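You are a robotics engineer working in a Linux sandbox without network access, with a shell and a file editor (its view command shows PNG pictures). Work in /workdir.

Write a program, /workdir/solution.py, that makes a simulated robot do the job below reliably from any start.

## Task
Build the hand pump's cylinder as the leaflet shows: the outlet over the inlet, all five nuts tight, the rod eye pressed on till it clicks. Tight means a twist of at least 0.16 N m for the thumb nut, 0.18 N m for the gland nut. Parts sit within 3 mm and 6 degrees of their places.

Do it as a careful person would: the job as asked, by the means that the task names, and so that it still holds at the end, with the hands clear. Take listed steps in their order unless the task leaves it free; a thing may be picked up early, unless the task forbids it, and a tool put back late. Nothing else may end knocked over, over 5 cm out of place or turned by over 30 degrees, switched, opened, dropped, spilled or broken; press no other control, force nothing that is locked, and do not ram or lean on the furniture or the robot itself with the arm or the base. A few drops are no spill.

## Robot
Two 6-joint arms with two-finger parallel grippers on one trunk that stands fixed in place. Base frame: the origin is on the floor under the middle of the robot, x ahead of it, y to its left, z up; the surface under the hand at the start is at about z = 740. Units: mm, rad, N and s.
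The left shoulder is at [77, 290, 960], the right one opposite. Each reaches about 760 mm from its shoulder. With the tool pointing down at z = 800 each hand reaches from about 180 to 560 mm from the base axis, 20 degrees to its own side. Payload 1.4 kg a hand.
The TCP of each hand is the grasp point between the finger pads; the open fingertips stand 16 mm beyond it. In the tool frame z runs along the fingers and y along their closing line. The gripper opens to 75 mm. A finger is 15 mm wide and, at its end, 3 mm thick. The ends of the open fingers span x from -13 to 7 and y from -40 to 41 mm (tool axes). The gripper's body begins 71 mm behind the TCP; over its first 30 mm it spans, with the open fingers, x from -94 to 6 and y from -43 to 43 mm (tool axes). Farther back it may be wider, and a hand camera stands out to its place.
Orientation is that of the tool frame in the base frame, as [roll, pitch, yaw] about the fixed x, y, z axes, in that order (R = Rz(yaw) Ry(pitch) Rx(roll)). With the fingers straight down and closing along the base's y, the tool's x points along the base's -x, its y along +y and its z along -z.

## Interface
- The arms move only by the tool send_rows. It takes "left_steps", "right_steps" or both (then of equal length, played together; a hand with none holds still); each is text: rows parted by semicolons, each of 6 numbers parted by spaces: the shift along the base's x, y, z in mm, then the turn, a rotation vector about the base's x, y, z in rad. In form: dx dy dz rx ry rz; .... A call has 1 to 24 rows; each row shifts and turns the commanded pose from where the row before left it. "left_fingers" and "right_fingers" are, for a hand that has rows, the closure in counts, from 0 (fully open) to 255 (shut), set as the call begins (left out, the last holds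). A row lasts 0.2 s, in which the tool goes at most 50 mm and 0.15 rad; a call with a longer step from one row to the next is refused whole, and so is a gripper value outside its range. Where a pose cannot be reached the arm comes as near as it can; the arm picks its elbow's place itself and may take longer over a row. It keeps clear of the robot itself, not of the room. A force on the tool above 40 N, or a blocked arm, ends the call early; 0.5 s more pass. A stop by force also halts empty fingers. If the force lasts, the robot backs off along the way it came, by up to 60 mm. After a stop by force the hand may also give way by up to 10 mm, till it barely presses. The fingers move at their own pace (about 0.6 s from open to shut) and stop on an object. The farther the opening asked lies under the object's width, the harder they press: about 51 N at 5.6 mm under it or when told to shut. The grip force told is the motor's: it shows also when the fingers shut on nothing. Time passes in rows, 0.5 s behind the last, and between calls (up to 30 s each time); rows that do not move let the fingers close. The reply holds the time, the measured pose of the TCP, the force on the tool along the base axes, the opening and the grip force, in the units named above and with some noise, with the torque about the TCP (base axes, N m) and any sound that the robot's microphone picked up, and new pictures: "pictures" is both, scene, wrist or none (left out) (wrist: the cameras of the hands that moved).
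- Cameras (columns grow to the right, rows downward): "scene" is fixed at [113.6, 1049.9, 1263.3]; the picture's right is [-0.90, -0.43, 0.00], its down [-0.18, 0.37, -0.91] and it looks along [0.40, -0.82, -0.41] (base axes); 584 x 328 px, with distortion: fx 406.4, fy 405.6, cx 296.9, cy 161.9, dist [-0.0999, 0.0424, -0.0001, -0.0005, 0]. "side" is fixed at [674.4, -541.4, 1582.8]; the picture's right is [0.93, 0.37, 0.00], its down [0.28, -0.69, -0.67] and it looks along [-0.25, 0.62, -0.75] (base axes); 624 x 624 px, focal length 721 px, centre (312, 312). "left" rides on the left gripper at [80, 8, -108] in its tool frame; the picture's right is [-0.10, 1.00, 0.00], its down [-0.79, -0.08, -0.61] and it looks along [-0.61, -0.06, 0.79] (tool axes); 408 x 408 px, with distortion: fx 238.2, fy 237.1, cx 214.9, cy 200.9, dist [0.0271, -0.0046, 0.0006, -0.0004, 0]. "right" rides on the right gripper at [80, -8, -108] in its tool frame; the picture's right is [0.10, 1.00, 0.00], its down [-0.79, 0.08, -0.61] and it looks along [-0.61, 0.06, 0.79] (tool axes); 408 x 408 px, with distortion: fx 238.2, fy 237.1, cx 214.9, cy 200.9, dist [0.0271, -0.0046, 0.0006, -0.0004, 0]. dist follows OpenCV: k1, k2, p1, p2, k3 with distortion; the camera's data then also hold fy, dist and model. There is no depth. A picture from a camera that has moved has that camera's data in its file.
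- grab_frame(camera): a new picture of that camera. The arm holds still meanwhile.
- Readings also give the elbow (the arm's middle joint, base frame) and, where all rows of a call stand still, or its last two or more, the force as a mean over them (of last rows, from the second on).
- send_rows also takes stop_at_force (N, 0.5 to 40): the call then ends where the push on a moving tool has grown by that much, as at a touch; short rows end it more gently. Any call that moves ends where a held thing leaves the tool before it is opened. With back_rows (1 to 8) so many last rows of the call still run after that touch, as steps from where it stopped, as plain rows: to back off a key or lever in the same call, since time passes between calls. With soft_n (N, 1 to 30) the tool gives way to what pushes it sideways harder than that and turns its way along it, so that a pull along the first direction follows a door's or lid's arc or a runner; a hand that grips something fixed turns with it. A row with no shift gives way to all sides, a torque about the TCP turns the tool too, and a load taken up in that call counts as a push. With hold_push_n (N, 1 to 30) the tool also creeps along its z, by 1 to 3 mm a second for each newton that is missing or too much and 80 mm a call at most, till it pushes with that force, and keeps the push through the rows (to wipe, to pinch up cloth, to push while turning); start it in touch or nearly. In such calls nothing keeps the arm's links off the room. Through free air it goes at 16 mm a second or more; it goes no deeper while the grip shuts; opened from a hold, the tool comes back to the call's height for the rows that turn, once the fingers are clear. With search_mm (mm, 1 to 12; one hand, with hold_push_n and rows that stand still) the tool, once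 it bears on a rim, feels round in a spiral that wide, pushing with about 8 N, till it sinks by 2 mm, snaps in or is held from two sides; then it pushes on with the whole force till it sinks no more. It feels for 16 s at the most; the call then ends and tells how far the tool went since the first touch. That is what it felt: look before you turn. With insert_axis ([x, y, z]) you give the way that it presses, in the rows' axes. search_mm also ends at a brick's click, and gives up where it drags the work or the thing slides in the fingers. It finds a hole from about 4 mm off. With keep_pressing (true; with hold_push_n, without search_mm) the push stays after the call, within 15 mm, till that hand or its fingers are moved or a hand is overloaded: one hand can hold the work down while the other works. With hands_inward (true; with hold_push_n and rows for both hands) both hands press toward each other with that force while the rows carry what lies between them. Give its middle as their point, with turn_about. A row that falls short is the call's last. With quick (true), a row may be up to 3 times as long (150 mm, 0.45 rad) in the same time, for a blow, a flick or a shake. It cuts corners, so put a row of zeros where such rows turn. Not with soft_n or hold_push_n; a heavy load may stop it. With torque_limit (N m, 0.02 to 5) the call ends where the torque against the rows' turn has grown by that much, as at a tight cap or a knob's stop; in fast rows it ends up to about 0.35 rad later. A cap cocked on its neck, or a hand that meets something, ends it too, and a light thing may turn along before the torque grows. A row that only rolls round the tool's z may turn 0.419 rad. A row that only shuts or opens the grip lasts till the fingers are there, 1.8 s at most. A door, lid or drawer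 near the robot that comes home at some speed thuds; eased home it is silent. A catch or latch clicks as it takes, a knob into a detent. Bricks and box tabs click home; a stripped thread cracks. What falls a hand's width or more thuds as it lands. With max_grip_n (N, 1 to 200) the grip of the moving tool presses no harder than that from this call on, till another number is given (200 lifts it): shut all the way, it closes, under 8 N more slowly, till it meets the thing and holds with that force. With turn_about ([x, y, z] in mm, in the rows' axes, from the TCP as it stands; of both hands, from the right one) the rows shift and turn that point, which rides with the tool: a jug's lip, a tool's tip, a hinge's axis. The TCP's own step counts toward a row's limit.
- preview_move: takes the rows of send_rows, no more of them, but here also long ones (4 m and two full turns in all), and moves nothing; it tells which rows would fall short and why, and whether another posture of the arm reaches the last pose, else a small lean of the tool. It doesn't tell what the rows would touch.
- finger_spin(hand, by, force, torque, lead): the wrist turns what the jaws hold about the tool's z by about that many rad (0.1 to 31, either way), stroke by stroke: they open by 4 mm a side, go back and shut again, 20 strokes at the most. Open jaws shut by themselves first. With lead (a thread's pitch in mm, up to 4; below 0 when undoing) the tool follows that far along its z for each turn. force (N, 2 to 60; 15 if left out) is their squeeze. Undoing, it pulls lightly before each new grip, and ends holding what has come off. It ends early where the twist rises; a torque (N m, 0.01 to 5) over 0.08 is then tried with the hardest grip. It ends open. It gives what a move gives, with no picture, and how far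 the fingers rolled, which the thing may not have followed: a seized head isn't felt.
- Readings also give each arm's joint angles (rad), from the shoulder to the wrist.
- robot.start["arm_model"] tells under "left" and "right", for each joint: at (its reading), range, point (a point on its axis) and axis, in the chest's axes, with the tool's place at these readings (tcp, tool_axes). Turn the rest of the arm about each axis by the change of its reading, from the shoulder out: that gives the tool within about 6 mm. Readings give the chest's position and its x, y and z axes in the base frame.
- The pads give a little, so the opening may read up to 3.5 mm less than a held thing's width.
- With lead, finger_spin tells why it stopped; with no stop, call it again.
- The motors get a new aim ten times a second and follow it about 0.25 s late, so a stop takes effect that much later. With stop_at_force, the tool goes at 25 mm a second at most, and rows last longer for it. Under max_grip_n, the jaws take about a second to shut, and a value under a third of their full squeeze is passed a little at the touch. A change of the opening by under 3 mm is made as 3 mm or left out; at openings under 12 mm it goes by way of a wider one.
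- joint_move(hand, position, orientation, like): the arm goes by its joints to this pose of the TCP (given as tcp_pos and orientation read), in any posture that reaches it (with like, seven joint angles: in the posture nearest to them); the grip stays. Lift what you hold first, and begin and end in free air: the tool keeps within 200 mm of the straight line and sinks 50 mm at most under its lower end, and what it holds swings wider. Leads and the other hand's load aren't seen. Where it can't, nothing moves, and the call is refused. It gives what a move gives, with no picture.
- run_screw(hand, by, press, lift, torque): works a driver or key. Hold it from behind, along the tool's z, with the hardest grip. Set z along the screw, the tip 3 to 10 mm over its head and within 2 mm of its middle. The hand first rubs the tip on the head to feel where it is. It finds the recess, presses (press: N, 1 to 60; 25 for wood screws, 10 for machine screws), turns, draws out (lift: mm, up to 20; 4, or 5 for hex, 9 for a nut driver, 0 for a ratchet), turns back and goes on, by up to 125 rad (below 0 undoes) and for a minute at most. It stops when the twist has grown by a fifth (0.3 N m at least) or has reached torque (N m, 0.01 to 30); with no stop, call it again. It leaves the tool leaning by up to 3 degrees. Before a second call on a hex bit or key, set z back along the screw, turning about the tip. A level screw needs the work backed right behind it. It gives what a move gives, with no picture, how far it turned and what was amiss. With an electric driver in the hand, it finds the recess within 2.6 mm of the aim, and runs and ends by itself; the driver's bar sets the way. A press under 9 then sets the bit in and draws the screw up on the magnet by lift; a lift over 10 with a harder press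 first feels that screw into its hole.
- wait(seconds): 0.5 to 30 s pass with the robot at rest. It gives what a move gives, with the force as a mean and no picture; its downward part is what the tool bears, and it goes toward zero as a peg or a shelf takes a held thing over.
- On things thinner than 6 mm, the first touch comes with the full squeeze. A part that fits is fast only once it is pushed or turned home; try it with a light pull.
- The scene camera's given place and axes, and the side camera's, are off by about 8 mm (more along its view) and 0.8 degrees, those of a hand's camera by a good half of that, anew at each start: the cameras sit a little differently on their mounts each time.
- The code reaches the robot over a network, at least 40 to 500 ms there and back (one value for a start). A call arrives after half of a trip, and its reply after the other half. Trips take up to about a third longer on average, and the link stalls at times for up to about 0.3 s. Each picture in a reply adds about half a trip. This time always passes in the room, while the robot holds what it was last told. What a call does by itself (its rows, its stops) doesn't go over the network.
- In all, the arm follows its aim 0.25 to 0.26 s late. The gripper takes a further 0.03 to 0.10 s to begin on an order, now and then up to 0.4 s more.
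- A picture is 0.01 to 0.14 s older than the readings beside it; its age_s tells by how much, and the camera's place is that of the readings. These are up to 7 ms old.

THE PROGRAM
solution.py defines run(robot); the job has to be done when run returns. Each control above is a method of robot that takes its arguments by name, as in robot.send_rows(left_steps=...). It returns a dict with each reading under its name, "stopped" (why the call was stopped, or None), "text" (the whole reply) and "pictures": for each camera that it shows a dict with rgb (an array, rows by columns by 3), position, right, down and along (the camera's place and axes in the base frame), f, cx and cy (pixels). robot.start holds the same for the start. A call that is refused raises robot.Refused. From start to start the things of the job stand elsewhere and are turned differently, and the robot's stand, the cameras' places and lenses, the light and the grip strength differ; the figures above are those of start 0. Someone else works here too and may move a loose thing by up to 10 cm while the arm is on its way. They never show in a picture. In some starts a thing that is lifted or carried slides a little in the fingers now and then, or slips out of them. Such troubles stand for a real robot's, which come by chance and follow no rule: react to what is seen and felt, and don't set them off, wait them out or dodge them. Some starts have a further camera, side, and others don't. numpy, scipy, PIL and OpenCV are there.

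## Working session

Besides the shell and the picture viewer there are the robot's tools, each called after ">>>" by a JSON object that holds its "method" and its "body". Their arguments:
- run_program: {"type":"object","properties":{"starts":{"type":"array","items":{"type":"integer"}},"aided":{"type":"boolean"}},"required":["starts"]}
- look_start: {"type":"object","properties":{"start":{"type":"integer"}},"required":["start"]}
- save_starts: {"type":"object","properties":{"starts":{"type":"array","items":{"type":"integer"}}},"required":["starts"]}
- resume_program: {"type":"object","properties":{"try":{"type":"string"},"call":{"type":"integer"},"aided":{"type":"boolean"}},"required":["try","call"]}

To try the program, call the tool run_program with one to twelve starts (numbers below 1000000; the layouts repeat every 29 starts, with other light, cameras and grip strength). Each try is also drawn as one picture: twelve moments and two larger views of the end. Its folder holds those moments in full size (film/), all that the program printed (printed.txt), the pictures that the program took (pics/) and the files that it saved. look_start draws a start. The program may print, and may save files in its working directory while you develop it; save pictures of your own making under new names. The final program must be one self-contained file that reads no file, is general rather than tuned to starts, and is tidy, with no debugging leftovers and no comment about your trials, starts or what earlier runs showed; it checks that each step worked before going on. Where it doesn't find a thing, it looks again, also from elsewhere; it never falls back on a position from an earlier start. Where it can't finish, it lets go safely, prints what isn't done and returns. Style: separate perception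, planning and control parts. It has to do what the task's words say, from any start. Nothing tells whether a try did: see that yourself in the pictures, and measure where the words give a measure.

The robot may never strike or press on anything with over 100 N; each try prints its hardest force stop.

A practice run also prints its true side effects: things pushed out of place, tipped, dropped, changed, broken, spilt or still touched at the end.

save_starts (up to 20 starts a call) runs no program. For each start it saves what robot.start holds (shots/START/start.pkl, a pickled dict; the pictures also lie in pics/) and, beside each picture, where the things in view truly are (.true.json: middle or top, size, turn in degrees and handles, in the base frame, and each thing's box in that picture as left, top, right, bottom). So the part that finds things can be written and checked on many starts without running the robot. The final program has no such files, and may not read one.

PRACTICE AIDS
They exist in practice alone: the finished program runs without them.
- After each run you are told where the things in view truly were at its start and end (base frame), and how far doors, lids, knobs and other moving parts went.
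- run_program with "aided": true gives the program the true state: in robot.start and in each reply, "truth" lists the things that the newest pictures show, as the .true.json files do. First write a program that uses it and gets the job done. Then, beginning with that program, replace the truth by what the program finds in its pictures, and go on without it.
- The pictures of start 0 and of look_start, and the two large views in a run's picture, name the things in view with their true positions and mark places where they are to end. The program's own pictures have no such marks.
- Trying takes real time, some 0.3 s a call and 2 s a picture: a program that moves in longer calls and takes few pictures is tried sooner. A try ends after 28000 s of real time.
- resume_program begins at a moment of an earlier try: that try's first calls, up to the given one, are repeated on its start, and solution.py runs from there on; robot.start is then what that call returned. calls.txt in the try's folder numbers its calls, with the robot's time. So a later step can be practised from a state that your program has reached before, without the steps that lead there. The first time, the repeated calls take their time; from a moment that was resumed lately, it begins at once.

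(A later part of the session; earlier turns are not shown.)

>>> {"method": "resume_program", "body": {"try": "011_start26", "call": 39, "aided": true}}

```text
start 26: the program ran to its end; ended at 186 s after 20 calls; force stops 0; side effects: none; picture: runs/012_start26/film.png
truly, at the start (base frame, mm): valve ball middle [371.0, -73.0, 761.0], turned -136.0 degrees; barrel seal middle [415.0, 43.0, 762.0], turned 3.0 degrees; clear barrel middle [407.0, 551.0, 797.0], turned -161.0 degrees; pump piston middle [521.0, 286.0, 821.0], turned 180.0 degrees; valve disc middle [422.0, -41.0, 762.0], turned 3.0 degrees; cylinder head middle [351.0, 408.0, 757.0], turned -161.0 degrees; gland seal middle [354.0, 55.0, 762.0], turned 3.0 degrees; rubber buffer middle [199.0, 60.0, 745.0], turned 130.0 degrees; thumb nut middle [347.0, 126.0, 747.0], turned 96.0 degrees; thumb nut middle [506.0, -69.0, 747.0], turned 87.0 degrees; thumb nut middle [239.0, 246.0, 747.0], turned 70.0 degrees; thumb nut middle [222.0, -40.0, 747.0], turned -83.0 degrees; gland nut middle [539.0, 133.0, 748.0], turned 156.0 degrees; rod eye middle [374.0, -151.0, 756.0], turned -85.0 degrees; parts board middle [361.0, -30.0, 752.0], turned -87.0 degrees; cylinder foot middle [375.0, 228.0, 824.0], turned -90.0 degrees
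truly, at the end (base frame, mm): valve ball middle [374.0, 241.0, 772.0], turned -130.0 degrees; barrel seal middle [374.0, 238.0, 780.0], turned 63.0 degrees; clear barrel middle [407.0, 551.0, 797.0], turned -161.0 degrees; pump piston middle [521.0, 286.0, 821.0], turned 180.0 degrees; valve disc middle [422.0, -41.0, 762.0], turned 3.0 degrees; cylinder head middle [351.0, 408.0, 757.0], turned -161.0 degrees; gland seal middle [354.0, 55.0, 762.0], turned 3.0 degrees; rubber buffer middle [199.0, 60.0, 745.0], turned 130.0 degrees; thumb nut middle [347.0, 126.0, 747.0], turned 96.0 degrees; thumb nut middle [506.0, -69.0, 747.0], turned 87.0 degrees; thumb nut middle [239.0, 246.0, 747.0], turned 70.0 degrees; thumb nut middle [222.0, -40.0, 747.0], turned -83.0 degrees; gland nut middle [539.0, 133.0, 748.0], turned 156.0 degrees; rod eye middle [374.0, -151.0, 756.0], turned -85.0 degrees; cylinder foot middle [375.0, 228.0, 824.0], turned -90.0 degrees; parts board middle [361.0, -30.0, 752.0], turned -87.0 degrees
barrel seal 10.339559899218834 left [374.68 240.65 842.26] [ -0.5 -25.7  15. ]
  hover barrel seal (np.float64(0.94), np.float64(0.5))
  miss [-0.31 -0.33  1.07] width 5.2
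  held (np.float64(0.89), np.float64(5.4)) [-1.16  0.43 -0.43  0.01  0.   -0.  ] 5.2
 miss [-0.56 -1.55 17.53]
   true barrel seal [374.0, 238.0, 863.0] z [860.0, 866.0] tilt 1 yaw 64.0
   true foot [375.0, 228.0, 824.0] z [740.0, 908.0] tilt 0 yaw -90.0
 est [374.32 238.23 861.4 ] [374.88 240.46 740.21]
== checkpoint barrel_seal_held call 56 t=179.1
[57] left hand out of reach, approached as far as the arm can: row 1 (row 1: the arm can't take that pose from this posture; short by 0.0 mm and 0.052 rad)
   true barrel seal [374.0, 238.0, 780.0] z [764.0, 795.0] tilt 24 yaw 63.0
   true foot [375.0, 228.0, 824.0] z [740.0, 908.0] tilt 0 yaw -90.0
   true barrel seal [374.0, 238.0, 780.0] z [764.0, 795.0] tilt 24 yaw 63.0
   true foot [375.0, 228.0, 824.0] z [740.0, 908.0] tilt 0 yaw -90.0
== checkpoint seal call 59 t=185.9
```

```bash
cd /workdir && ls && wc -l src/*.py exp/*.py && cat src/a_geometry.py src/b_models.py
```

```text
exp
pics
runs
shim.sh
shots
solution.py
src
start0
truth.py
v
   203 src/a_geometry.py
   211 src/b_models.py
   362 src/c_estimate.py
   185 src/e_plan.py
   149 src/f_control.py
    80 src/g_task.py
    70 exp/base.py
    42 exp/close.py
    43 exp/dev.py
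     9 exp/e2.py
    18 exp/e3.py
    33 exp/e4.py
    19 exp/e5.py
    18 exp/e6.py
    11 exp/e7.py
   132 exp/edges.py
    35 exp/errmodel.py
    18 exp/fitcams.py
    52 exp/fitdims.py
    56 exp/fitfinger.py
    27 exp/lib.py
    36 exp/mock.py
    29 exp/rep.py
    15 exp/stair.py
    28 exp/t1.py
    21 exp/t2.py
    22 exp/tour.py
    25 exp/vis.py
    16 exp/x1.py
  1965 total
"""Builds the hand pump's cylinder from its loose parts.

Sections: geometry and kinematics; models of the parts and the hand; perception
(one filter for the arms' errors and the parts' poses, and the search for parts);
planning (clearance, paths, grasps); control (soft-joint motion); the task's steps.
Units are mm, rad, N and s, and poses are 4 x 4 matrices in the base frame.
"""
import itertools
from collections import namedtuple

import cv2
import numpy as np
from scipy import ndimage
from scipy.sparse.csgraph import shortest_path
from scipy.spatial import ConvexHull
from scipy.spatial.transform import Rotation

# ======================================================================================
# Geometry and kinematics
# ======================================================================================

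EX, EY, EZ = np.eye(3)
TABLE = 740.0
SIDE = {"left": 1, "right": -1}
JOINT_LOW = np.array([-2.583, -1.536, 0.035, -1.536, 0.035, -2.059]) + 0.105
JOINT_HIGH = np.array([3.019, 2.059, 3.054, 1.536, 3.107, 2.059]) - 0.105
FINGERS_DOWN = np.diag([-1.0, 1.0, -1.0])
UPPER_ARM, FOREARM, WRIST_DROP = 264.0, np.array([245.0, 0.0, 60.0]), 74.0
WRIST_TO_TCP = np.array([-44.0, 0.0, -166.3])


def norm(v):
    return np.linalg.norm(v, axis=-1)


def unit(v):
    return v / (norm(v)[..., None] + 1e-12)


def skew(v):
    return np.cross(np.eye(3), np.asarray(v, float)[..., None, :])


def turn(vector):
    """Rotation matrices for rotation vectors."""
    angle = norm(vector)[..., None, None] + 1e-12
    k = skew(vector) / angle
    return np.eye(3) + np.sin(angle) * k + (1 - np.cos(angle)) * k @ k


def about(axis, angle):
    return turn(np.asarray(angle, float)[..., None] * axis)


def turn_vector(R):
    return Rotation.from_matrix(R).as_rotvec()


def turn_between(a, b):
    """The shortest rotation that takes direction a to direction b."""
    axis = np.cross(a, b)
    return turn(unit(axis + 1e-9 * EX) * np.arctan2(norm(axis), a @ b))


def wrap(angle, period=2 * np.pi):
    return (angle + period / 2) % period - period / 2


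def pose(p=(0, 0, 0), R=np.eye(3)):
    p = np.asarray(p, float)
    T = np.zeros(np.broadcast_shapes(p.shape[:-1], R.shape[:-2]) + (4, 4))
    T[..., :3, :3], T[..., :3, 3], T[..., 3, 3] = R, p, 1
    return T


def origin(T):
    return T[..., :3, 3]


def axes(T):
    return T[..., :3, :3]


def yaw_of(T):
    return np.arctan2(T[..., 1, 0], T[..., 0, 0])


def inverse(T):
    R = np.swapaxes(axes(T), -1, -2)
    return pose(-(R @ origin(T)[..., None])[..., 0], R)


def apply(T, points):
    """Points (n x 3, or one) carried by a pose or by each of a stack of poses."""
    points = np.asarray(points, float)
    if points.ndim == 1:
        return axes(T) @ points + origin(T)
    return points @ np.swapaxes(axes(T), -1, -2) + origin(T)[..., None, :]


def shifted(T, shift):
    return pose(origin(T) + shift, axes(T))


def nudged(T, motion):
    """The pose shifted by motion[:3] and turned about its own origin by motion[3:]."""
    return pose(origin(T) + motion[..., :3], turn(motion[..., 3:]) @ axes(T))


def motion_between(A, B):
    return np.r_[origin(B) - origin(A), turn_vector(axes(B) @ axes(A).T)]


def lever(offset):
    """Carries a small motion from one point to the point at this offset from it."""
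    L = np.eye(6)
    L[:3, 3:] = -skew(offset)
    return L


def arm_base(hand):
    return np.array([60.0, 300.0 * SIDE[hand], 960.0])


def heading(hand, point):
    offset = np.asarray(point)[..., :2] - arm_base(hand)[:2]
    return np.arctan2(offset[..., 1], offset[..., 0])


def reach_of(hand, point):
    return norm(np.asarray(point)[..., :2] - arm_base(hand)[:2])


def tool_axes(yaw, pitch=0.0, roll=0.0):
    """Fingers down, then leaning toward the direction yaw by pitch, the camera behind."""
    return about(EZ, yaw) @ about(EY, -np.asarray(pitch)) @ about(EZ, roll) @ FINGERS_DOWN


def chain(hand, q):
    """A point on each joint's axis, each axis, and the tool's pose."""
    s, q = SIDE[hand], np.moveaxis(np.asarray(q, float), -1, 0)
    R1 = about(EZ, -s * q[0])
    R2 = R1 @ about(EY, q[1])
    R3 = R2 @ about(EY, q[2] - np.pi / 2)
    R4 = R3 @ about(EY, q[3] - np.pi / 2)
    R5 = R4 @ about(EX, s * (q[4] - np.pi / 2))
    R6 = R5 @ about(EZ, s * q[5])
    shoulder = arm_base(hand) + 20 * R1[..., 0]
    elbow = shoulder + UPPER_ARM * R2[..., 2]
    fore = elbow + R3 @ FOREARM
    wrist = fore - WRIST_DROP * R4[..., 2]
    points = np.stack([shoulder - 20 * R1[..., 0], shoulder, elbow, fore, wrist, wrist], -2)
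    spins = np.stack([-s * R1[..., 2], R1[..., 1], R1[..., 1], R1[..., 1],
                      s * R4[..., 0], s * R5[..., 2]], -2)
    return points, spins, pose(wrist + R6 @ WRIST_TO_TCP, R6 @ FINGERS_DOWN)


def forward(hand, q):
    return chain(hand, q)[2]


def jacobian(hand, q):
    points, spins, T = chain(hand, q)
    return np.vstack([np.cross(spins, origin(T) - points).T, spins.T])


def joints_for(hand, T):
    """Joint angles for tool poses; NaN where the arm is too short."""
    s, R = SIDE[hand], axes(T) @ FINGERS_DOWN
    wrist = origin(T) - R @ WRIST_TO_TCP - arm_base(hand)
    yaw = np.arctan2(wrist[..., 1], wrist[..., 0])
    M = about(EZ, -yaw) @ R
    lean = np.arcsin(np.clip(-M[..., 1, 2], -1, 1))
    pitch = np.arctan2(M[..., 0, 2], M[..., 2, 2])
    roll = np.arctan2(M[..., 1, 0], M[..., 1, 1])
    r = norm(wrist[..., :2]) - 20 + WRIST_DROP * np.sin(pitch)
    z = wrist[..., 2] + WRIST_DROP * np.cos(pitch)
    fore = norm(FOREARM)
    cosine = (r * r + z * z - UPPER_ARM ** 2 - fore ** 2) / (2 * UPPER_ARM * fore)
    bend = np.arccos(np.where(abs(cosine) < 1, cosine, np.nan))
    q2 = np.arctan2(r, z) - np.arctan2(fore * np.sin(bend), UPPER_ARM + fore * cosine)
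    q3 = bend + np.arctan2(FOREARM[2], FOREARM[0])
    return np.stack([-s * yaw, q2, q3, pitch - q2 - q3 + np.pi, s * lean + np.pi / 2, s * roll], -1)


def joint_room(q):
    """Distance to the nearest joint limit or to the stretched elbow; negative if beyond."""
    room = np.minimum(q - JOINT_LOW, JOINT_HIGH - q).min(-1)
    return np.nan_to_num(np.minimum(room, q[..., 2] - 0.45), nan=-1.0)


def gravity_torque(hand, q):
    """What the links' weight puts on each joint, in N m."""
    points, spins, T = chain(hand, q)
    p = np.moveaxis(points, -2, 0)
    masses = [(1.47, (p[1] + p[2]) / 2), (0.98, (p[2] + p[3]) / 2), (0.47, 0.3 * p[3] + 0.7 * p[4]),
              (0.4, p[4] + 20 * T[..., :3, 2]), (0.7, p[4] + 80 * T[..., :3, 2])]
    torque = np.zeros(np.shape(q))
    for link, (mass, centre) in enumerate(masses):
        moment = np.cross(centre[..., None, :] - points, -9.81e-3 * mass * EZ)
        torque += (moment * spins).sum(-1) * (np.arange(6) <= link + 1)
    return torque


# ======================================================================================
# Models of the parts and of the hand
# ======================================================================================


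def along_segment(a, b, step):
    """Evenly spread points on a segment, and its direction at each."""
    a, b = np.asarray(a, float), np.asarray(b, float)
    count = max(1, int(round(norm(b - a) / step)))
    return a + (np.arange(count)[:, None] + 0.5) / count * (b - a), np.tile(unit(b - a), (count, 1))


def joined(pieces):
    """One array of points and one of directions out of several such pairs."""
    pieces = list(pieces) + [(np.zeros((0, 3)), np.zeros((0, 3)))]
    return np.vstack([p[0] for p in pieces]), np.vstack([p[1] for p in pieces])


class Tube:
    """A cylinder, bored or solid, round the z axis of its frame."""

    def __init__(self, radius, low, high, bore=0.0, frame=pose(), opaque=True, rims=(True, True)):
        self.radius, self.low, self.high, self.bore = radius, low, high, bore
        self.frame, self.into, self.opaque, self.rims = frame, inverse(frame), opaque, rims

    def edges(self, eye, step):
        """Points and directions of the outline that an eye at this place sees."""
        eye, pieces = apply(self.into, eye), []

        def rim(radius, z, whole):
            count = max(10, int(2 * np.pi * radius / step))
            angle = (np.arange(count) + 0.5) * 2 * np.pi / count
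            out = np.c_[np.cos(angle), np.sin(angle), 0 * angle]
            out = out if whole else out[out @ eye > radius]
            pieces.append((radius * out + z * EZ, np.cross(EZ, out)))

        ends = (self.low, eye[2] < self.low), (self.high, eye[2] > self.high)
        for shown, (z, facing) in zip(self.rims, ends):
            if shown:
                rim(self.radius, z, facing or not self.opaque)
                if self.bore and facing:
                    rim(self.bore, z, True)
        if norm(eye[:2]) > 1.05 * self.radius and self.high > self.low:
            for sign in (1, -1):
                angle = np.arctan2(eye[1], eye[0]) + sign * np.arccos(self.radius / norm(eye[:2]))
                foot = self.radius * np.array([np.cos(angle), np.sin(angle), 0])
                pieces.append(along_segment(foot + self.low * EZ, foot + self.high * EZ, step))
        points, directions = joined(pieces)
        return apply(self.frame, points), directions @ axes(self.frame).T

    def hides(self, points, eye, grow):
        """Which points this shape, grown by some mm, hides from the eye."""
        if not self.opaque or self.bore > 15 or self.high == self.low:
            return np.zeros(len(points), bool)
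        p = apply(self.into, points)
        d = apply(self.into, eye) - p + 1e-9
        a = (d[:, :2] ** 2).sum(1)
        b = (p[:, :2] * d[:, :2]).sum(1) / a
        spread = b * b - ((p[:, :2] ** 2).sum(1) - (self.radius + grow) ** 2) / a
        half = np.sqrt(np.maximum(spread, 0))
        ends = (np.array([[self.low - grow], [self.high + grow]]) - p[:, 2]) / d[:, 2]
        enter = np.maximum(np.maximum(-b - half, ends.min(0)), 0)
        return (spread > 0) & (enter < np.minimum(np.minimum(half - b, ends.max(0)), 1))

    def distance(self, points):
        p = apply(self.into, points)
        r = norm(p[:, :2])
        across = np.maximum(r - self.radius, self.bore - r) if self.bore > 15 else r - self.radius
        d = np.stack([across, np.maximum(self.low - p[:, 2], p[:, 2] - self.high)], -1)
        return norm(np.maximum(d, 0)) + np.minimum(d.max(-1), 0)

    def surface(self, step):
        count = max(6, int(2 * np.pi * self.radius / step))
        angle, z = np.meshgrid(np.arange(count) * 2 * np.pi / count,
                               np.linspace(self.low, self.high, 2 + int((self.high - self.low) / step)))
        points = np.stack([self.radius * np.cos(angle), self.radius * np.sin(angle), z], -1)
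        return apply(self.frame, points.reshape(-1, 3))


class Ball:
    def __init__(self, radius):
        self.radius, self.centre = radius, radius * EZ

    def edges(self, eye, step):
        sight, ratio = unit(eye - self.centre), min(self.radius / norm(eye - self.centre), 1)
        count = max(10, int(2 * np.pi * self.radius / step))
        out = about(sight, np.arange(count) * 2 * np.pi / count) @ unit(np.cross(sight, [0.3, 0.1, 0.01]))
        points = self.centre + self.radius * (ratio * sight + np.sqrt(1 - ratio ** 2) * out)
        return points, np.cross(sight, out)

    def hides(self, points, eye, grow):
        d = eye - points
        t = np.clip(((self.centre - points) * d).sum(1) / (d * d).sum(1), 0, 1)
        return norm(points + d * t[:, None] - self.centre) < self.radius + grow

    def distance(self, points):
        return norm(points - self.centre) - self.radius

    def surface(self, step):
        ways = np.array([v for v in itertools.product((-1.0, 0.0, 1.0), repeat=3) if any(v)])
        return self.centre + self.radius * unit(ways)


class Solid:
    """A convex solid, given by its corners."""

    def __init__(self, corners):
        self.corners = np.array(corners, float)
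        self.planes = np.unique(ConvexHull(self.corners).equations.round(6), axis=0)
        on = abs(self.corners @ self.planes[:, :3].T + self.planes[:, 3]) < 1e-2
        self.ridges = [(i, j, on[i] & on[j]) for i, j in itertools.combinations(range(len(on)), 2)
                       if (on[i] & on[j]).sum() > 1]

    def edges(self, eye, step):
        facing = self.planes @ np.r_[eye, 1] > 0
        return joined(along_segment(self.corners[i], self.corners[j], step)
                      for i, j, faces in self.ridges if facing[faces].any())

    def hides(self, points, eye, grow):
        height = points @ self.planes[:, :3].T + self.planes[:, 3] - grow
        rate = (eye - points) @ self.planes[:, :3].T + 1e-9
        t = -height / rate
        return np.where(rate < 0, t, 0).max(1, initial=0) < np.where(rate > 0, t, 1).min(1, initial=1)

    def distance(self, points):
        return (points @ self.planes[:, :3].T + self.planes[:, 3]).max(1)

    def surface(self, step):
        ridges = joined(along_segment(self.corners[i], self.corners[j], step) for i, j, _ in self.ridges)
        return np.vstack([self.corners, ridges[0]])


def block(xs, ys, zs):
    return Solid(list(itertools.product(xs, ys, zs)))


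def pipe(height):
    return Tube(5.6, 45, 70, frame=pose(height * EZ, about(EY, np.pi / 2)), rims=(False, True))


# Each part's frame lies in the middle of its underside, with z up as it is built in.
# The pipes of the foot and of the head point along x.
ROD_PLACES = np.array([[34.0, 34, 0], [-34, 34, 0], [-34, -34, 0], [34, -34, 0]])
PLATE_TOP, BOSS_TOP, ROD_TOP, BOARD_TOP = 22.2, 44.0, 168.0, 12.0
EYE_RING = pose(24 * EZ, about(EX, np.pi / 2))
SHAPES = {
    "foot": [block((-45, 45), (-45, 45), (0, PLATE_TOP)), Tube(21.9, PLATE_TOP, BOSS_TOP, 9.7), pipe(11.5)]
    + [Tube(2.8, PLATE_TOP, ROD_TOP, frame=pose(place)) for place in ROD_PLACES],
    "ball": [Ball(9.2)],
    "barrel seal": [Tube(28.4, 0, 4, 23.0)],
    "barrel": [Tube(26.7, 0, 115, 23.0, opaque=False)],
    "piston": [Tube(22.4, 0, 15.5), Tube(4.8, 15.5, 163)],
    "disc": [Tube(19.0, 0, 4, 5.5)],
    "head": [block((-45, 45), (-45, 45), (0, 18.5)), Tube(9.8, 18.5, 35, 5.3), pipe(11.0)]
    + [Tube(3.4, 18.5, 18.5, frame=pose(place), rims=(False, True)) for place in ROD_PLACES],
    "thumb nut": [Tube(11.1, 4, 14, 2.9), Tube(6.5, 0, 4, rims=(False, False))],
    "gland seal": [Tube(9.8, 0, 5, 5.6)],
    "gland nut": [Tube(14.4, 0, 17, 5.2)],
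    "buffer": [Tube(11.8, 0, 10, 5.2)],
    "eye": [Tube(9.0, 0, 17), Tube(8.0, -3, 3, 4.0, frame=EYE_RING)],
    "board": [block((-115, 115), (-95, 95), (0, BOARD_TOP))],
}
SURFACE = {kind: np.vstack([shape.surface(7.0) for shape in shapes]) for kind, shapes in SHAPES.items()}

# A finger's section at each level z of the tool frame: x of its back and front, and its thickness.
FINGER = np.array([[16.0, -6, 5, 2.7], [2, -18.6, 5, 5.2], [-11, -30, 5, 7.6],
                   [-40, -58, 5.3, 19.5], [-55, -88, 6, 24]])
# The line of a finger that its own camera sees against the background; y counts from the pad.
FINGER_LINE = np.array([[-47.0, 2.0, -29.6], [-18.6, 0.15, 1.9], [-5.6, 0.1, 15.8], [4.3, 0.15, 16.1],
                        [4.95, 2.7, 16.5], [5.1, 7.6, -11.3], [5.3, 22.3, -47.2]])
FINGER_SOLIDS = [Solid([(x, y, z) for z, back, front, thick in FINGER[i:i + 2]
                        for x in (back, front) for y in (0, thick)]) for i in range(len(FINGER) - 1)]
PALM = block((-94, 7), (-70, 70), (-110, -55))
MOUNTS = {"left": pose([79.3, 7.8, -108.1], turn(np.array([-0.4965, -0.5472, 1.6017]))),
          "right": pose([79.3, -9.0, -108.0], turn(np.array([-0.5336, -0.4836, 1.4156])))}


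def hand_spheres(hand, width):
    """The hand as spheres in the tool frame: rows of x, y, z and radius."""
    rows = []
    for z in np.r_[16:-12:-4.0, -16:-56:-6.5]:
        back, front, thick = (np.interp(-z, -FINGER[:, 0], FINGER[:, k]) for k in (1, 2, 3))
        rows += [(x, side * (width / 2 + y), z, 0) for x in np.linspace(back, front, int((front - back) / 7) + 2)
                 for y in (0, thick) for side in (1, -1)]
    half = max(46, width / 2 + 25)
    rows += [(x, y, z, 6) for x in np.linspace(-88, 0, 10) for y in np.linspace(6 - half, half - 6, 11)
             for z in (-62, -76, -90) if z == -62 or x in (-88, 0) or abs(y) > half - 7]
    rows += [(-45, 0, z, 34) for z in (-105, -130, -155, -180)]
    rows += [(x, 8 * SIDE[hand], -122, 9) for x in range(0, 70, 12)] + [(83, 8 * SIDE[hand], -116, 17)]
    return np.array(rows, float)


class FingerPair:
    """Both fingers at some opening, as the hand's own camera sees them."""

    def __init__(self, width):
        self.width = width

    def edges(self, eye, step):
        lines = [(FINGER_LINE + EY * self.width / 2) * [1, side, 1] for side in (1, -1)]
        return joined(along_segment(a, b, step / 3 if norm(b - a) < 13 else step)
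                      for line in lines for a, b in zip(line, line[1:]))

    def hides(self, points, eye, grow):
        hidden = PALM.hides(points, eye, grow)
        for side, solid in itertools.product((1, -1), FINGER_SOLIDS):
            mirror, gap = np.array([1, side, 1]), EY * self.width / 2
            hidden |= solid.hides(points * mirror - gap, eye * mirror - gap, grow)
        return hidden
```

```bash
cd /workdir && cat src/c_estimate.py
```

```text
# ======================================================================================
# Perception: pictures, outlines laid on their edges, and the filter
# ======================================================================================

Reading = namedtuple("Reading", "joints slack width")  # slack: each joint's side of its backlash
Outline = namedtuple("Outline", "points directions")
Fit = namedtuple("Fit", "motion information pull quality count surprise")
DIRECTIONS = 12


def sample(image, pixels):
    pixels = pixels.astype(np.float32)
    return cv2.remap(image, pixels[..., 0], pixels[..., 1], cv2.INTER_LINEAR, borderMode=cv2.BORDER_REPLICATE)


class View:
    """A hand camera's picture with the readings that go with it."""

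    def __init__(self, hand, picture, reading):
        self.hand, self.reading, self.rgb = hand, reading, np.asarray(picture["rgb"])
        self.focal = np.array([picture["f"], picture.get("fy", picture["f"])])
        self.centre = np.array([picture["cx"], picture["cy"]])
        self.distortion = np.array(picture.get("dist", np.zeros(5)), float)
        self.size = np.array(self.rgb.shape[1::-1])
        self.smooth = cv2.GaussianBlur(self.rgb.astype(np.float32), (0, 0), 0.6)
        self.grain = float(np.median(self.contrast(self.smooth[:, 1:], self.smooth[:, :-1])))
        self._maps = None

    @staticmethod
    def contrast(a, b):
        return norm(a - b) / ((a + b).mean(-1) / 2 + 25)

    def strength(self, contrast):
        """From 0 for the picture's grain to 1 for a clear edge."""
        return np.clip((contrast - 1.5 * self.grain) / (0.07 + 1.5 * self.grain), 0, 1)

    def pixels(self, camera, points):
        local = (points - origin(camera)) @ axes(camera)
        depth = np.maximum(local[..., 2], 1)
        x, y = local[..., 0] / depth, local[..., 1] / depth
        r = np.minimum(x * x + y * y, 3)
        k1, k2, p1, p2, k3 = self.distortion
        gain = 1 + r * (k1 + r * (k2 + r * k3))
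        bent = np.stack([x * gain + 2 * p1 * x * y + p2 * (r + 2 * x * x),
                         y * gain + p1 * (r + 2 * y * y) + 2 * p2 * x * y], -1)
        return bent * self.focal + self.centre

    def on_plane(self, camera, pixels, z):
        """Where the rays of these pixels meet the level plane at height z."""
        matrix = np.array([[self.focal[0], 0, self.centre[0]], [0, self.focal[1], self.centre[1]], [0, 0, 1]])
        flat = cv2.undistortPoints(np.asarray(pixels, float).reshape(-1, 1, 2), matrix, self.distortion)[:, 0]
        rays = np.c_[flat, np.ones(len(flat))] @ axes(camera).T
        return origin(camera) + rays * ((z - camera[2, 3]) / np.minimum(rays[:, 2], -1e-3))[:, None]

    def inside(self, pixels, border=4):
        return ((pixels > border) & (pixels < self.size - 1 - border)).all(-1)

    def projected(self, camera, outline):
        """An outline's pixels, and the normals to it in the picture."""
        pixels = self.pixels(camera, outline.points)
        along = unit(self.pixels(camera, outline.points + 0.1 * outline.directions) - pixels)
        return pixels, np.c_[along[:, 1], -along[:, 0]]

    def flow(self, camera, points, pivot):
        """How the points' pixels move with a small motion about the pivot: n x 2 x 6."""
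        here = self.pixels(camera, points)
        shift = np.stack([(self.pixels(camera, points + 0.01 * e) - here) / 0.01 for e in np.eye(3)], -1)
        return np.concatenate([shift, -shift @ skew(points - pivot)], -1)

    def edge_maps(self):
        """For each direction of a normal, how well an edge with that normal passes each pixel."""
        if self._maps is None:
            image = cv2.GaussianBlur(self.smooth, (0, 0), 0.7)
            level = image.mean(2, keepdims=True) + 25
            gx, gy = (cv2.Sobel(image, -1, *order) / 6 / level for order in ((1, 0), (0, 1)))
            angles = np.arange(DIRECTIONS) * np.pi / DIRECTIONS
            slopes = np.stack([norm(gx * np.cos(a) + gy * np.sin(a)) for a in angles])
            alignment = (slopes / (slopes.max(0) + 1e-6)) ** 4
            self._maps = (255 * self.strength(slopes) * alignment).astype(np.uint8)
        return self._maps

    def edge_score(self, pixels, normals):
        """The mean edge evidence under outlines (the last but one axis runs along each)."""
        slot = np.round(np.arctan2(normals[..., 1], normals[..., 0]) / np.pi * DIRECTIONS).astype(int)
        at = np.clip(np.round(pixels).astype(int), 0, self.size - 1)
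        return self.edge_maps()[slot % DIRECTIONS, at[..., 1], at[..., 0]].mean(-1) / 255

    def nearest_edges(self, pixels, normals, reach):
        """For each pixel the offset along its normal to the likeliest edge, and that edge's strength."""
        steps = np.arange(-reach - 1, reach + 1.01, 0.5)
        grid = pixels[:, None] + normals[:, None] * steps[:, None]
        along = np.c_[-normals[:, 1], normals[:, 0]][:, None]
        profile = sum(sample(self.smooth, grid + k * along) for k in (-1, 0, 1)) / 3
        slope = norm(profile[:, 2:] - profile[:, :-2])
        contrast = self.contrast(profile[:, 2:], profile[:, :-2])[:, 1:-1]
        peak = (slope[:, 1:-1] >= slope[:, :-2]) & (slope[:, 1:-1] > slope[:, 2:])
        merit = peak * np.minimum(contrast, 0.3) ** 0.7 * np.exp(-0.5 * (steps[2:-2] / (0.6 * reach)) ** 2)
        row, best = np.arange(len(pixels)), merit.argmax(1)
        a, b, c = (slope[row, best + k] for k in range(3))
        offset = steps[2:-2][best] + 0.25 * (a - c) / np.minimum(a - 2 * b + c, -1e-6)
        strength = self.strength(contrast[row, best]) * (merit[row, best] > 0)
        return np.where(strength > 0, offset, 0), strength


def moved(outline, pivot, motion):
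    R = turn(motion[3:])
    return Outline((outline.points - pivot) @ R.T + pivot + motion[:3], outline.directions @ R.T)


def coarse_motions(view, camera, outline, pivot, spread, count, budget=6000):
    """The best few motions of an outline on a grid that covers three sigmas of the spread."""
    every = 1 + len(outline.points) // 150
    outline = Outline(outline.points[::every], outline.directions[::every])
    pixels, normals = view.projected(camera, outline)
    values, vectors = np.linalg.eigh(spread)
    root = vectors * np.sqrt(np.maximum(values, 0))
    flow = view.flow(camera, outline.points, pivot) @ root
    across = (flow * normals[..., None]).sum(1)
    values, vectors = np.linalg.eigh(across.T @ across / len(across))
    sigma, cell = np.sqrt(np.maximum(values, 1e-9)), 0.9
    while np.prod(2 * (3.2 * sigma // cell) + 1) > 2 * budget:
        cell *= 1.1
    ticks = [np.arange(-(3.2 * s // cell), 3.2 * s // cell + 1) * cell / s for s in sigma]
    grid = np.stack(np.meshgrid(*ticks), -1).reshape(-1, 6)
    grid = grid[norm(grid) < 3.6]
    shifts = (grid @ vectors.T @ flow.reshape(-1, 6).T).reshape(len(grid), -1, 2)
    score = view.edge_score(pixels + shifts, normals) - 0.008 * (grid ** 2).sum(1)
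    motions = []
    while len(motions) < count and np.isfinite(score.max()):
        best = score.argmax()
        motions.append(root @ vectors @ grid[best])
        score[norm((grid - grid[best]) * sigma) < 2.5 * cell] = -np.inf
    return motions


def refined(view, camera, outline, pivot, spread, motion):
    """Lays an outline on the nearest edges, starting from a motion; the spread is the prior."""
    prior = np.linalg.inv(spread + np.diag([1e-4] * 3 + [1e-9] * 3))
    for reach in (3.5, 2.5, 2.0, 1.5):
        here = moved(outline, pivot, motion)
        pixels, normals = view.projected(camera, here)
        offset, strength = view.nearest_edges(pixels, normals, reach)
        J = (view.flow(camera, here.points, pivot + motion[:3]) * normals[..., None]).sum(1)
        step = np.zeros(6)
        for _ in range(4):
            weight = strength / (1 + ((offset - J @ step) / (0.3 * reach)) ** 2) / 0.6 ** 2
            information, pull = J.T @ (J * weight[:, None]), J.T @ (weight * (offset + J @ motion))
            step = np.linalg.solve(information + prior, pull) - motion
        motion = motion + step
    quality = np.mean(strength * np.exp(-0.5 * ((offset - J @ step) / 0.7) ** 2))
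    return Fit(motion, information, pull, quality, len(offset), motion @ prior @ motion)


class Calibration:
    """How an arm truly stands, given what its motors read."""

    BASE, OFFSET, LOCAL, BACKLASH, SAG, MOUNT = (slice(6 * k, 6 * k + 6) for k in range(6))
    MEAN = np.r_[np.zeros(4), -0.015, np.zeros(13), -0.0031, -0.0005, -0.0003, -0.0011, -0.0022, -0.0016,
                 0, 0.0006, 0.0002, 0.0065, 0.005, 0, np.zeros(6)]
    SIGMA = np.r_[10, 8, 5, 0.004, 0.01, 0.004, 0.012, 0.012, 0.012, 0.045, 0.035, 0.035,
                  np.full(6, 0.0016), np.full(6, 0.0008), 1e-5, 0.0006, 0.0006, 0.0025, 0.002, 1e-5,
                  6, 5, 6, 0.005, 0.005, 0.005]

    def __init__(self, hand, slots, mount):
        self.hand, self.slots, self.nominal_mount = hand, slots, mount
        self.values = self.MEAN.copy()
        self.last_joints = np.zeros(6)

    def base(self):
        centre = pose(arm_base(self.hand))
        return nudged(centre, self.values[self.BASE]) @ inverse(centre)

    def mount(self):
        return nudged(self.nominal_mount, self.values[self.MOUNT])

    def offsets(self, q, slack):
        v = self.values
        return (v[self.OFFSET] + v[self.LOCAL] + v[self.BACKLASH] * slack
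                + v[self.SAG] * gravity_torque(self.hand, q))

    def tool(self, q, slack=0.0):
        """The tool's true pose at these readings."""
        return self.base() @ forward(self.hand, q + self.offsets(q, slack))

    def joints(self, T):
        """The readings at which the tool truly has this pose, with the backlash at its middle."""
        q = joints_for(self.hand, inverse(self.base()) @ T)
        return q - self.offsets(q - self.values[self.OFFSET], 0.0)

    def tool_gradient(self, reading):
        """How the tool's true pose changes with the values: 6 x 36."""
        q = reading.joints
        J = jacobian(self.hand, q + self.offsets(q, reading.slack))
        return np.hstack([lever(origin(forward(self.hand, q)) - arm_base(self.hand)), J, J, J * reading.slack,
                          J * gravity_torque(self.hand, q), np.zeros((6, 6))])


class Thing:
    """A part with its pose in the frame of its carrier: a hand's name, another thing, or None."""

    def __init__(self, kind, slots, shapes=None):
        self.kind, self.slots, self.shapes = kind, slots, shapes or SHAPES[kind]
        self.carrier, self.local, self.surface = None, pose(), SURFACE.get(kind)


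class World:
    """A Kalman filter over both arms' errors and the poses of all things."""

    ARM_SLOTS, MOST_THINGS = 36, 20

    def __init__(self, mounts):
        self.arms = {hand: Calibration(hand, slice(i * self.ARM_SLOTS, (i + 1) * self.ARM_SLOTS), mounts[hand])
                     for i, hand in enumerate(SIDE)}
        self.things, self.readings = [], {}
        self.covariance = np.zeros((2 * self.ARM_SLOTS + 6 * self.MOST_THINGS,) * 2)
        for arm in self.arms.values():
            self.forget(arm.slots, np.diag(arm.SIGMA ** 2))

    def forget(self, slots, covariance):
        self.covariance[slots, :] = self.covariance[:, slots] = 0
        self.covariance[slots, slots] = covariance

    def add(self, kind, T, shift, tilt, spin=0.0):
        used = {thing.slots.start for thing in self.things}
        start = next(s for s in range(2 * self.ARM_SLOTS, len(self.covariance), 6) if s not in used)
        self.things.append(Thing(kind, slice(start, start + 6)))
        self.place(self.things[-1], T, shift, tilt, spin)
        return self.things[-1]

    def place(self, thing, T, shift, tilt, spin=0.0, carrier=None):
        """Sets a pose anew; the sigmas are along and about the carrier's axes."""
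        thing.carrier, thing.local = carrier, T
        self.forget(thing.slots, np.diag(np.r_[shift * np.ones(3), tilt, tilt, spin] ** 2))

    def loosen(self, thing, shift, tilt=0.0, spin=0.0):
        self.covariance[thing.slots, thing.slots] += np.diag(np.r_[shift * np.ones(3), tilt, tilt, spin] ** 2)

    def every(self, kind):
        return [thing for thing in self.things if thing.kind == kind]

    def the(self, kind):
        return self.every(kind)[0]

    def held_by(self, hand):
        return [thing for thing in self.things if thing.carrier == hand]

    def note(self, hand, reading):
        """Takes a new reading; what was learnt of an arm's local error fades as it moves on."""
        arm, self.readings[hand] = self.arms[hand], reading
        keep = np.exp(-0.05 - norm(reading.joints - arm.last_joints) / 0.8)
        local = np.arange(arm.slots.start, arm.slots.stop)[arm.LOCAL]
        arm.last_joints = reading.joints
        arm.values[arm.LOCAL] *= keep
        self.covariance[local, :] *= keep
        self.covariance[:, local] *= keep
        self.covariance[local, local] += (1 - keep ** 2) * arm.SIGMA[arm.LOCAL] ** 2

    def pose_of(self, body):
        """The pose of a thing, of a hand's tool, or of the base (None)."""
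        if isinstance(body, Thing):
            return self.pose_of(body.carrier) @ body.local
        return pose() if body is None else self.arms[body].tool(*self.readings[body][:2])

    def camera_of(self, view):
        arm = self.arms[view.hand]
        return arm.tool(*view.reading[:2]) @ arm.mount()

    def gradient(self, body, pivot):
        """How a body moves about the pivot with the filter's state."""
        G = np.zeros((6, len(self.covariance)))
        if isinstance(body, Thing):
            G = self.gradient(body.carrier, pivot)
            into_base = np.kron(np.eye(2), axes(self.pose_of(body.carrier)))
            G[:, body.slots] += lever(pivot - origin(self.pose_of(body))) @ into_base
        elif body is not None:
            arm = self.arms[body]
            G[:, arm.slots] = lever(pivot - origin(self.pose_of(body))) @ arm.tool_gradient(self.readings[body])
        return G

    def gradient_in_view(self, view, body, pivot):
        """The same, as the view's camera sees it."""
        arm, G = self.arms[view.hand], self.gradient(body, pivot) - self.gradient(view.hand, pivot)
        into_base = np.kron(np.eye(2), axes(self.pose_of(view.hand)))
        G[:, arm.slots][:, arm.MOUNT] -= lever(pivot - origin(self.camera_of(view))) @ into_base
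        return G

    def outline(self, view, shapes, T, own=None, spacing=3.5):
        """The outline of shapes at a pose, without what the fingers or other things hide."""
        camera, tool = self.camera_of(view), self.arms[view.hand].tool(*view.reading[:2])
        eye = apply(inverse(T), origin(camera))
        step = max(norm(eye), 90) / view.focal[0] * spacing
        pieces = [shape.edges(eye, step) for shape in shapes]
        points, directions = joined(pieces)
        source = np.repeat(np.arange(len(pieces)), [len(piece[0]) for piece in pieces])
        shown = view.inside(view.pixels(camera, apply(T, points)))
        for k, shape in enumerate(shapes):
            if shown.any() and len(shapes) > 1:
                shown[shown] &= (source[shown] == k) | ~shape.hides(points[shown], eye, -0.4)
        points, directions = apply(T, points[shown]), directions[shown] @ axes(T).T
        screens = [(thing.shapes, self.pose_of(thing), 0.8 if thing.carrier == view.hand else -0.8)
                   for thing in self.things if thing is not own]
        screens.append(([FingerPair(view.reading.width)], tool, 0.3 if own in self.held_by(view.hand) else 1.5))
        for screen, frame, grow in screens if own != view.hand else screens[:-1]:
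            into = inverse(frame)
            for shape in screen if len(points) else ():
                shown = ~shape.hides(apply(into, points), apply(into, origin(camera)), grow)
                points, directions = points[shown], directions[shown]
        return Outline(points, directions)

    def match(self, view, shapes, T, spread, own=None, tries=2):
        """The best fit of shapes near a pose, or None if too little of them is in sight."""
        camera, outline = self.camera_of(view), self.outline(view, shapes, T, own)
        if len(outline.points) < 10:
            return None
        fits = []
        for motion in coarse_motions(view, camera, outline, origin(T), spread, tries):
            if norm(motion[:3]) + 50 * norm(motion[3:]) > 3:
                there = self.outline(view, shapes, nudged(T, motion), own)
                outline = moved(there, origin(T) + motion[:3], -motion)
            if len(outline.points) >= 10:
                fits.append(refined(view, camera, outline, origin(T), spread, motion))
        return max(fits, key=lambda fit: fit.quality - 0.006 * fit.surprise, default=None)

    def correct(self, G, information, pull):
        """The filter's update for a measurement of G times the state's error."""
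        cross = self.covariance @ G.T
        gain = cross @ np.linalg.inv(np.eye(len(G)) + information @ G @ cross)
        self.covariance -= gain @ information @ cross.T
        self.covariance = (self.covariance + self.covariance.T) / 2
        change = gain @ pull
        for arm in self.arms.values():
            arm.values += change[arm.slots]
        for thing in self.things:
            thing.local = nudged(thing.local, change[thing.slots])

    def measure(self, view, body, least=0.4):
        """Fits a thing (or the hand's own fingers) in a view, and learns from a good fit."""
        T = self.pose_of(body)
        shapes = body.shapes if isinstance(body, Thing) else [FingerPair(view.reading.width)]
        size = np.ptp(body.surface, axis=0).max() / 2 if isinstance(body, Thing) else 200.0
        sight = origin(T) - origin(self.camera_of(view))
        pixel = norm(sight) / view.focal[0]
        blur = np.diag([(0.1 + 0.15 * pixel) ** 2] * 3 + [(0.002 + 0.3 * pixel / size) ** 2] * 3)
        blur[:3, :3] += np.outer(sight, sight) * (0.3 * pixel / size) ** 2
        G = self.gradient_in_view(view, body, origin(T))
        fit = self.match(view, shapes, T, G @ self.covariance @ G.T + blur, body)
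        if fit and fit.quality > least and fit.surprise < 25:
            damping = np.linalg.inv(np.eye(6) + fit.information @ blur)
            self.correct(G, damping @ fit.information, damping @ fit.pull)
        return fit

    def observe(self, view, fingers=False):
        """Learns from all things in a view, the large and near ones first; gives their fits."""
        self.note(view.hand, view.reading)
        if fingers:
            self.measure(view, view.hand, 0.55)
        eye = origin(self.camera_of(view))
        ranked = sorted(self.things, key=lambda thing: norm(origin(self.pose_of(thing)) - eye)
                        / np.ptp(thing.surface, axis=0).max())
        return {thing: self.measure(view, thing) for thing in ranked if thing.carrier not in set(SIDE) - {view.hand}}
```

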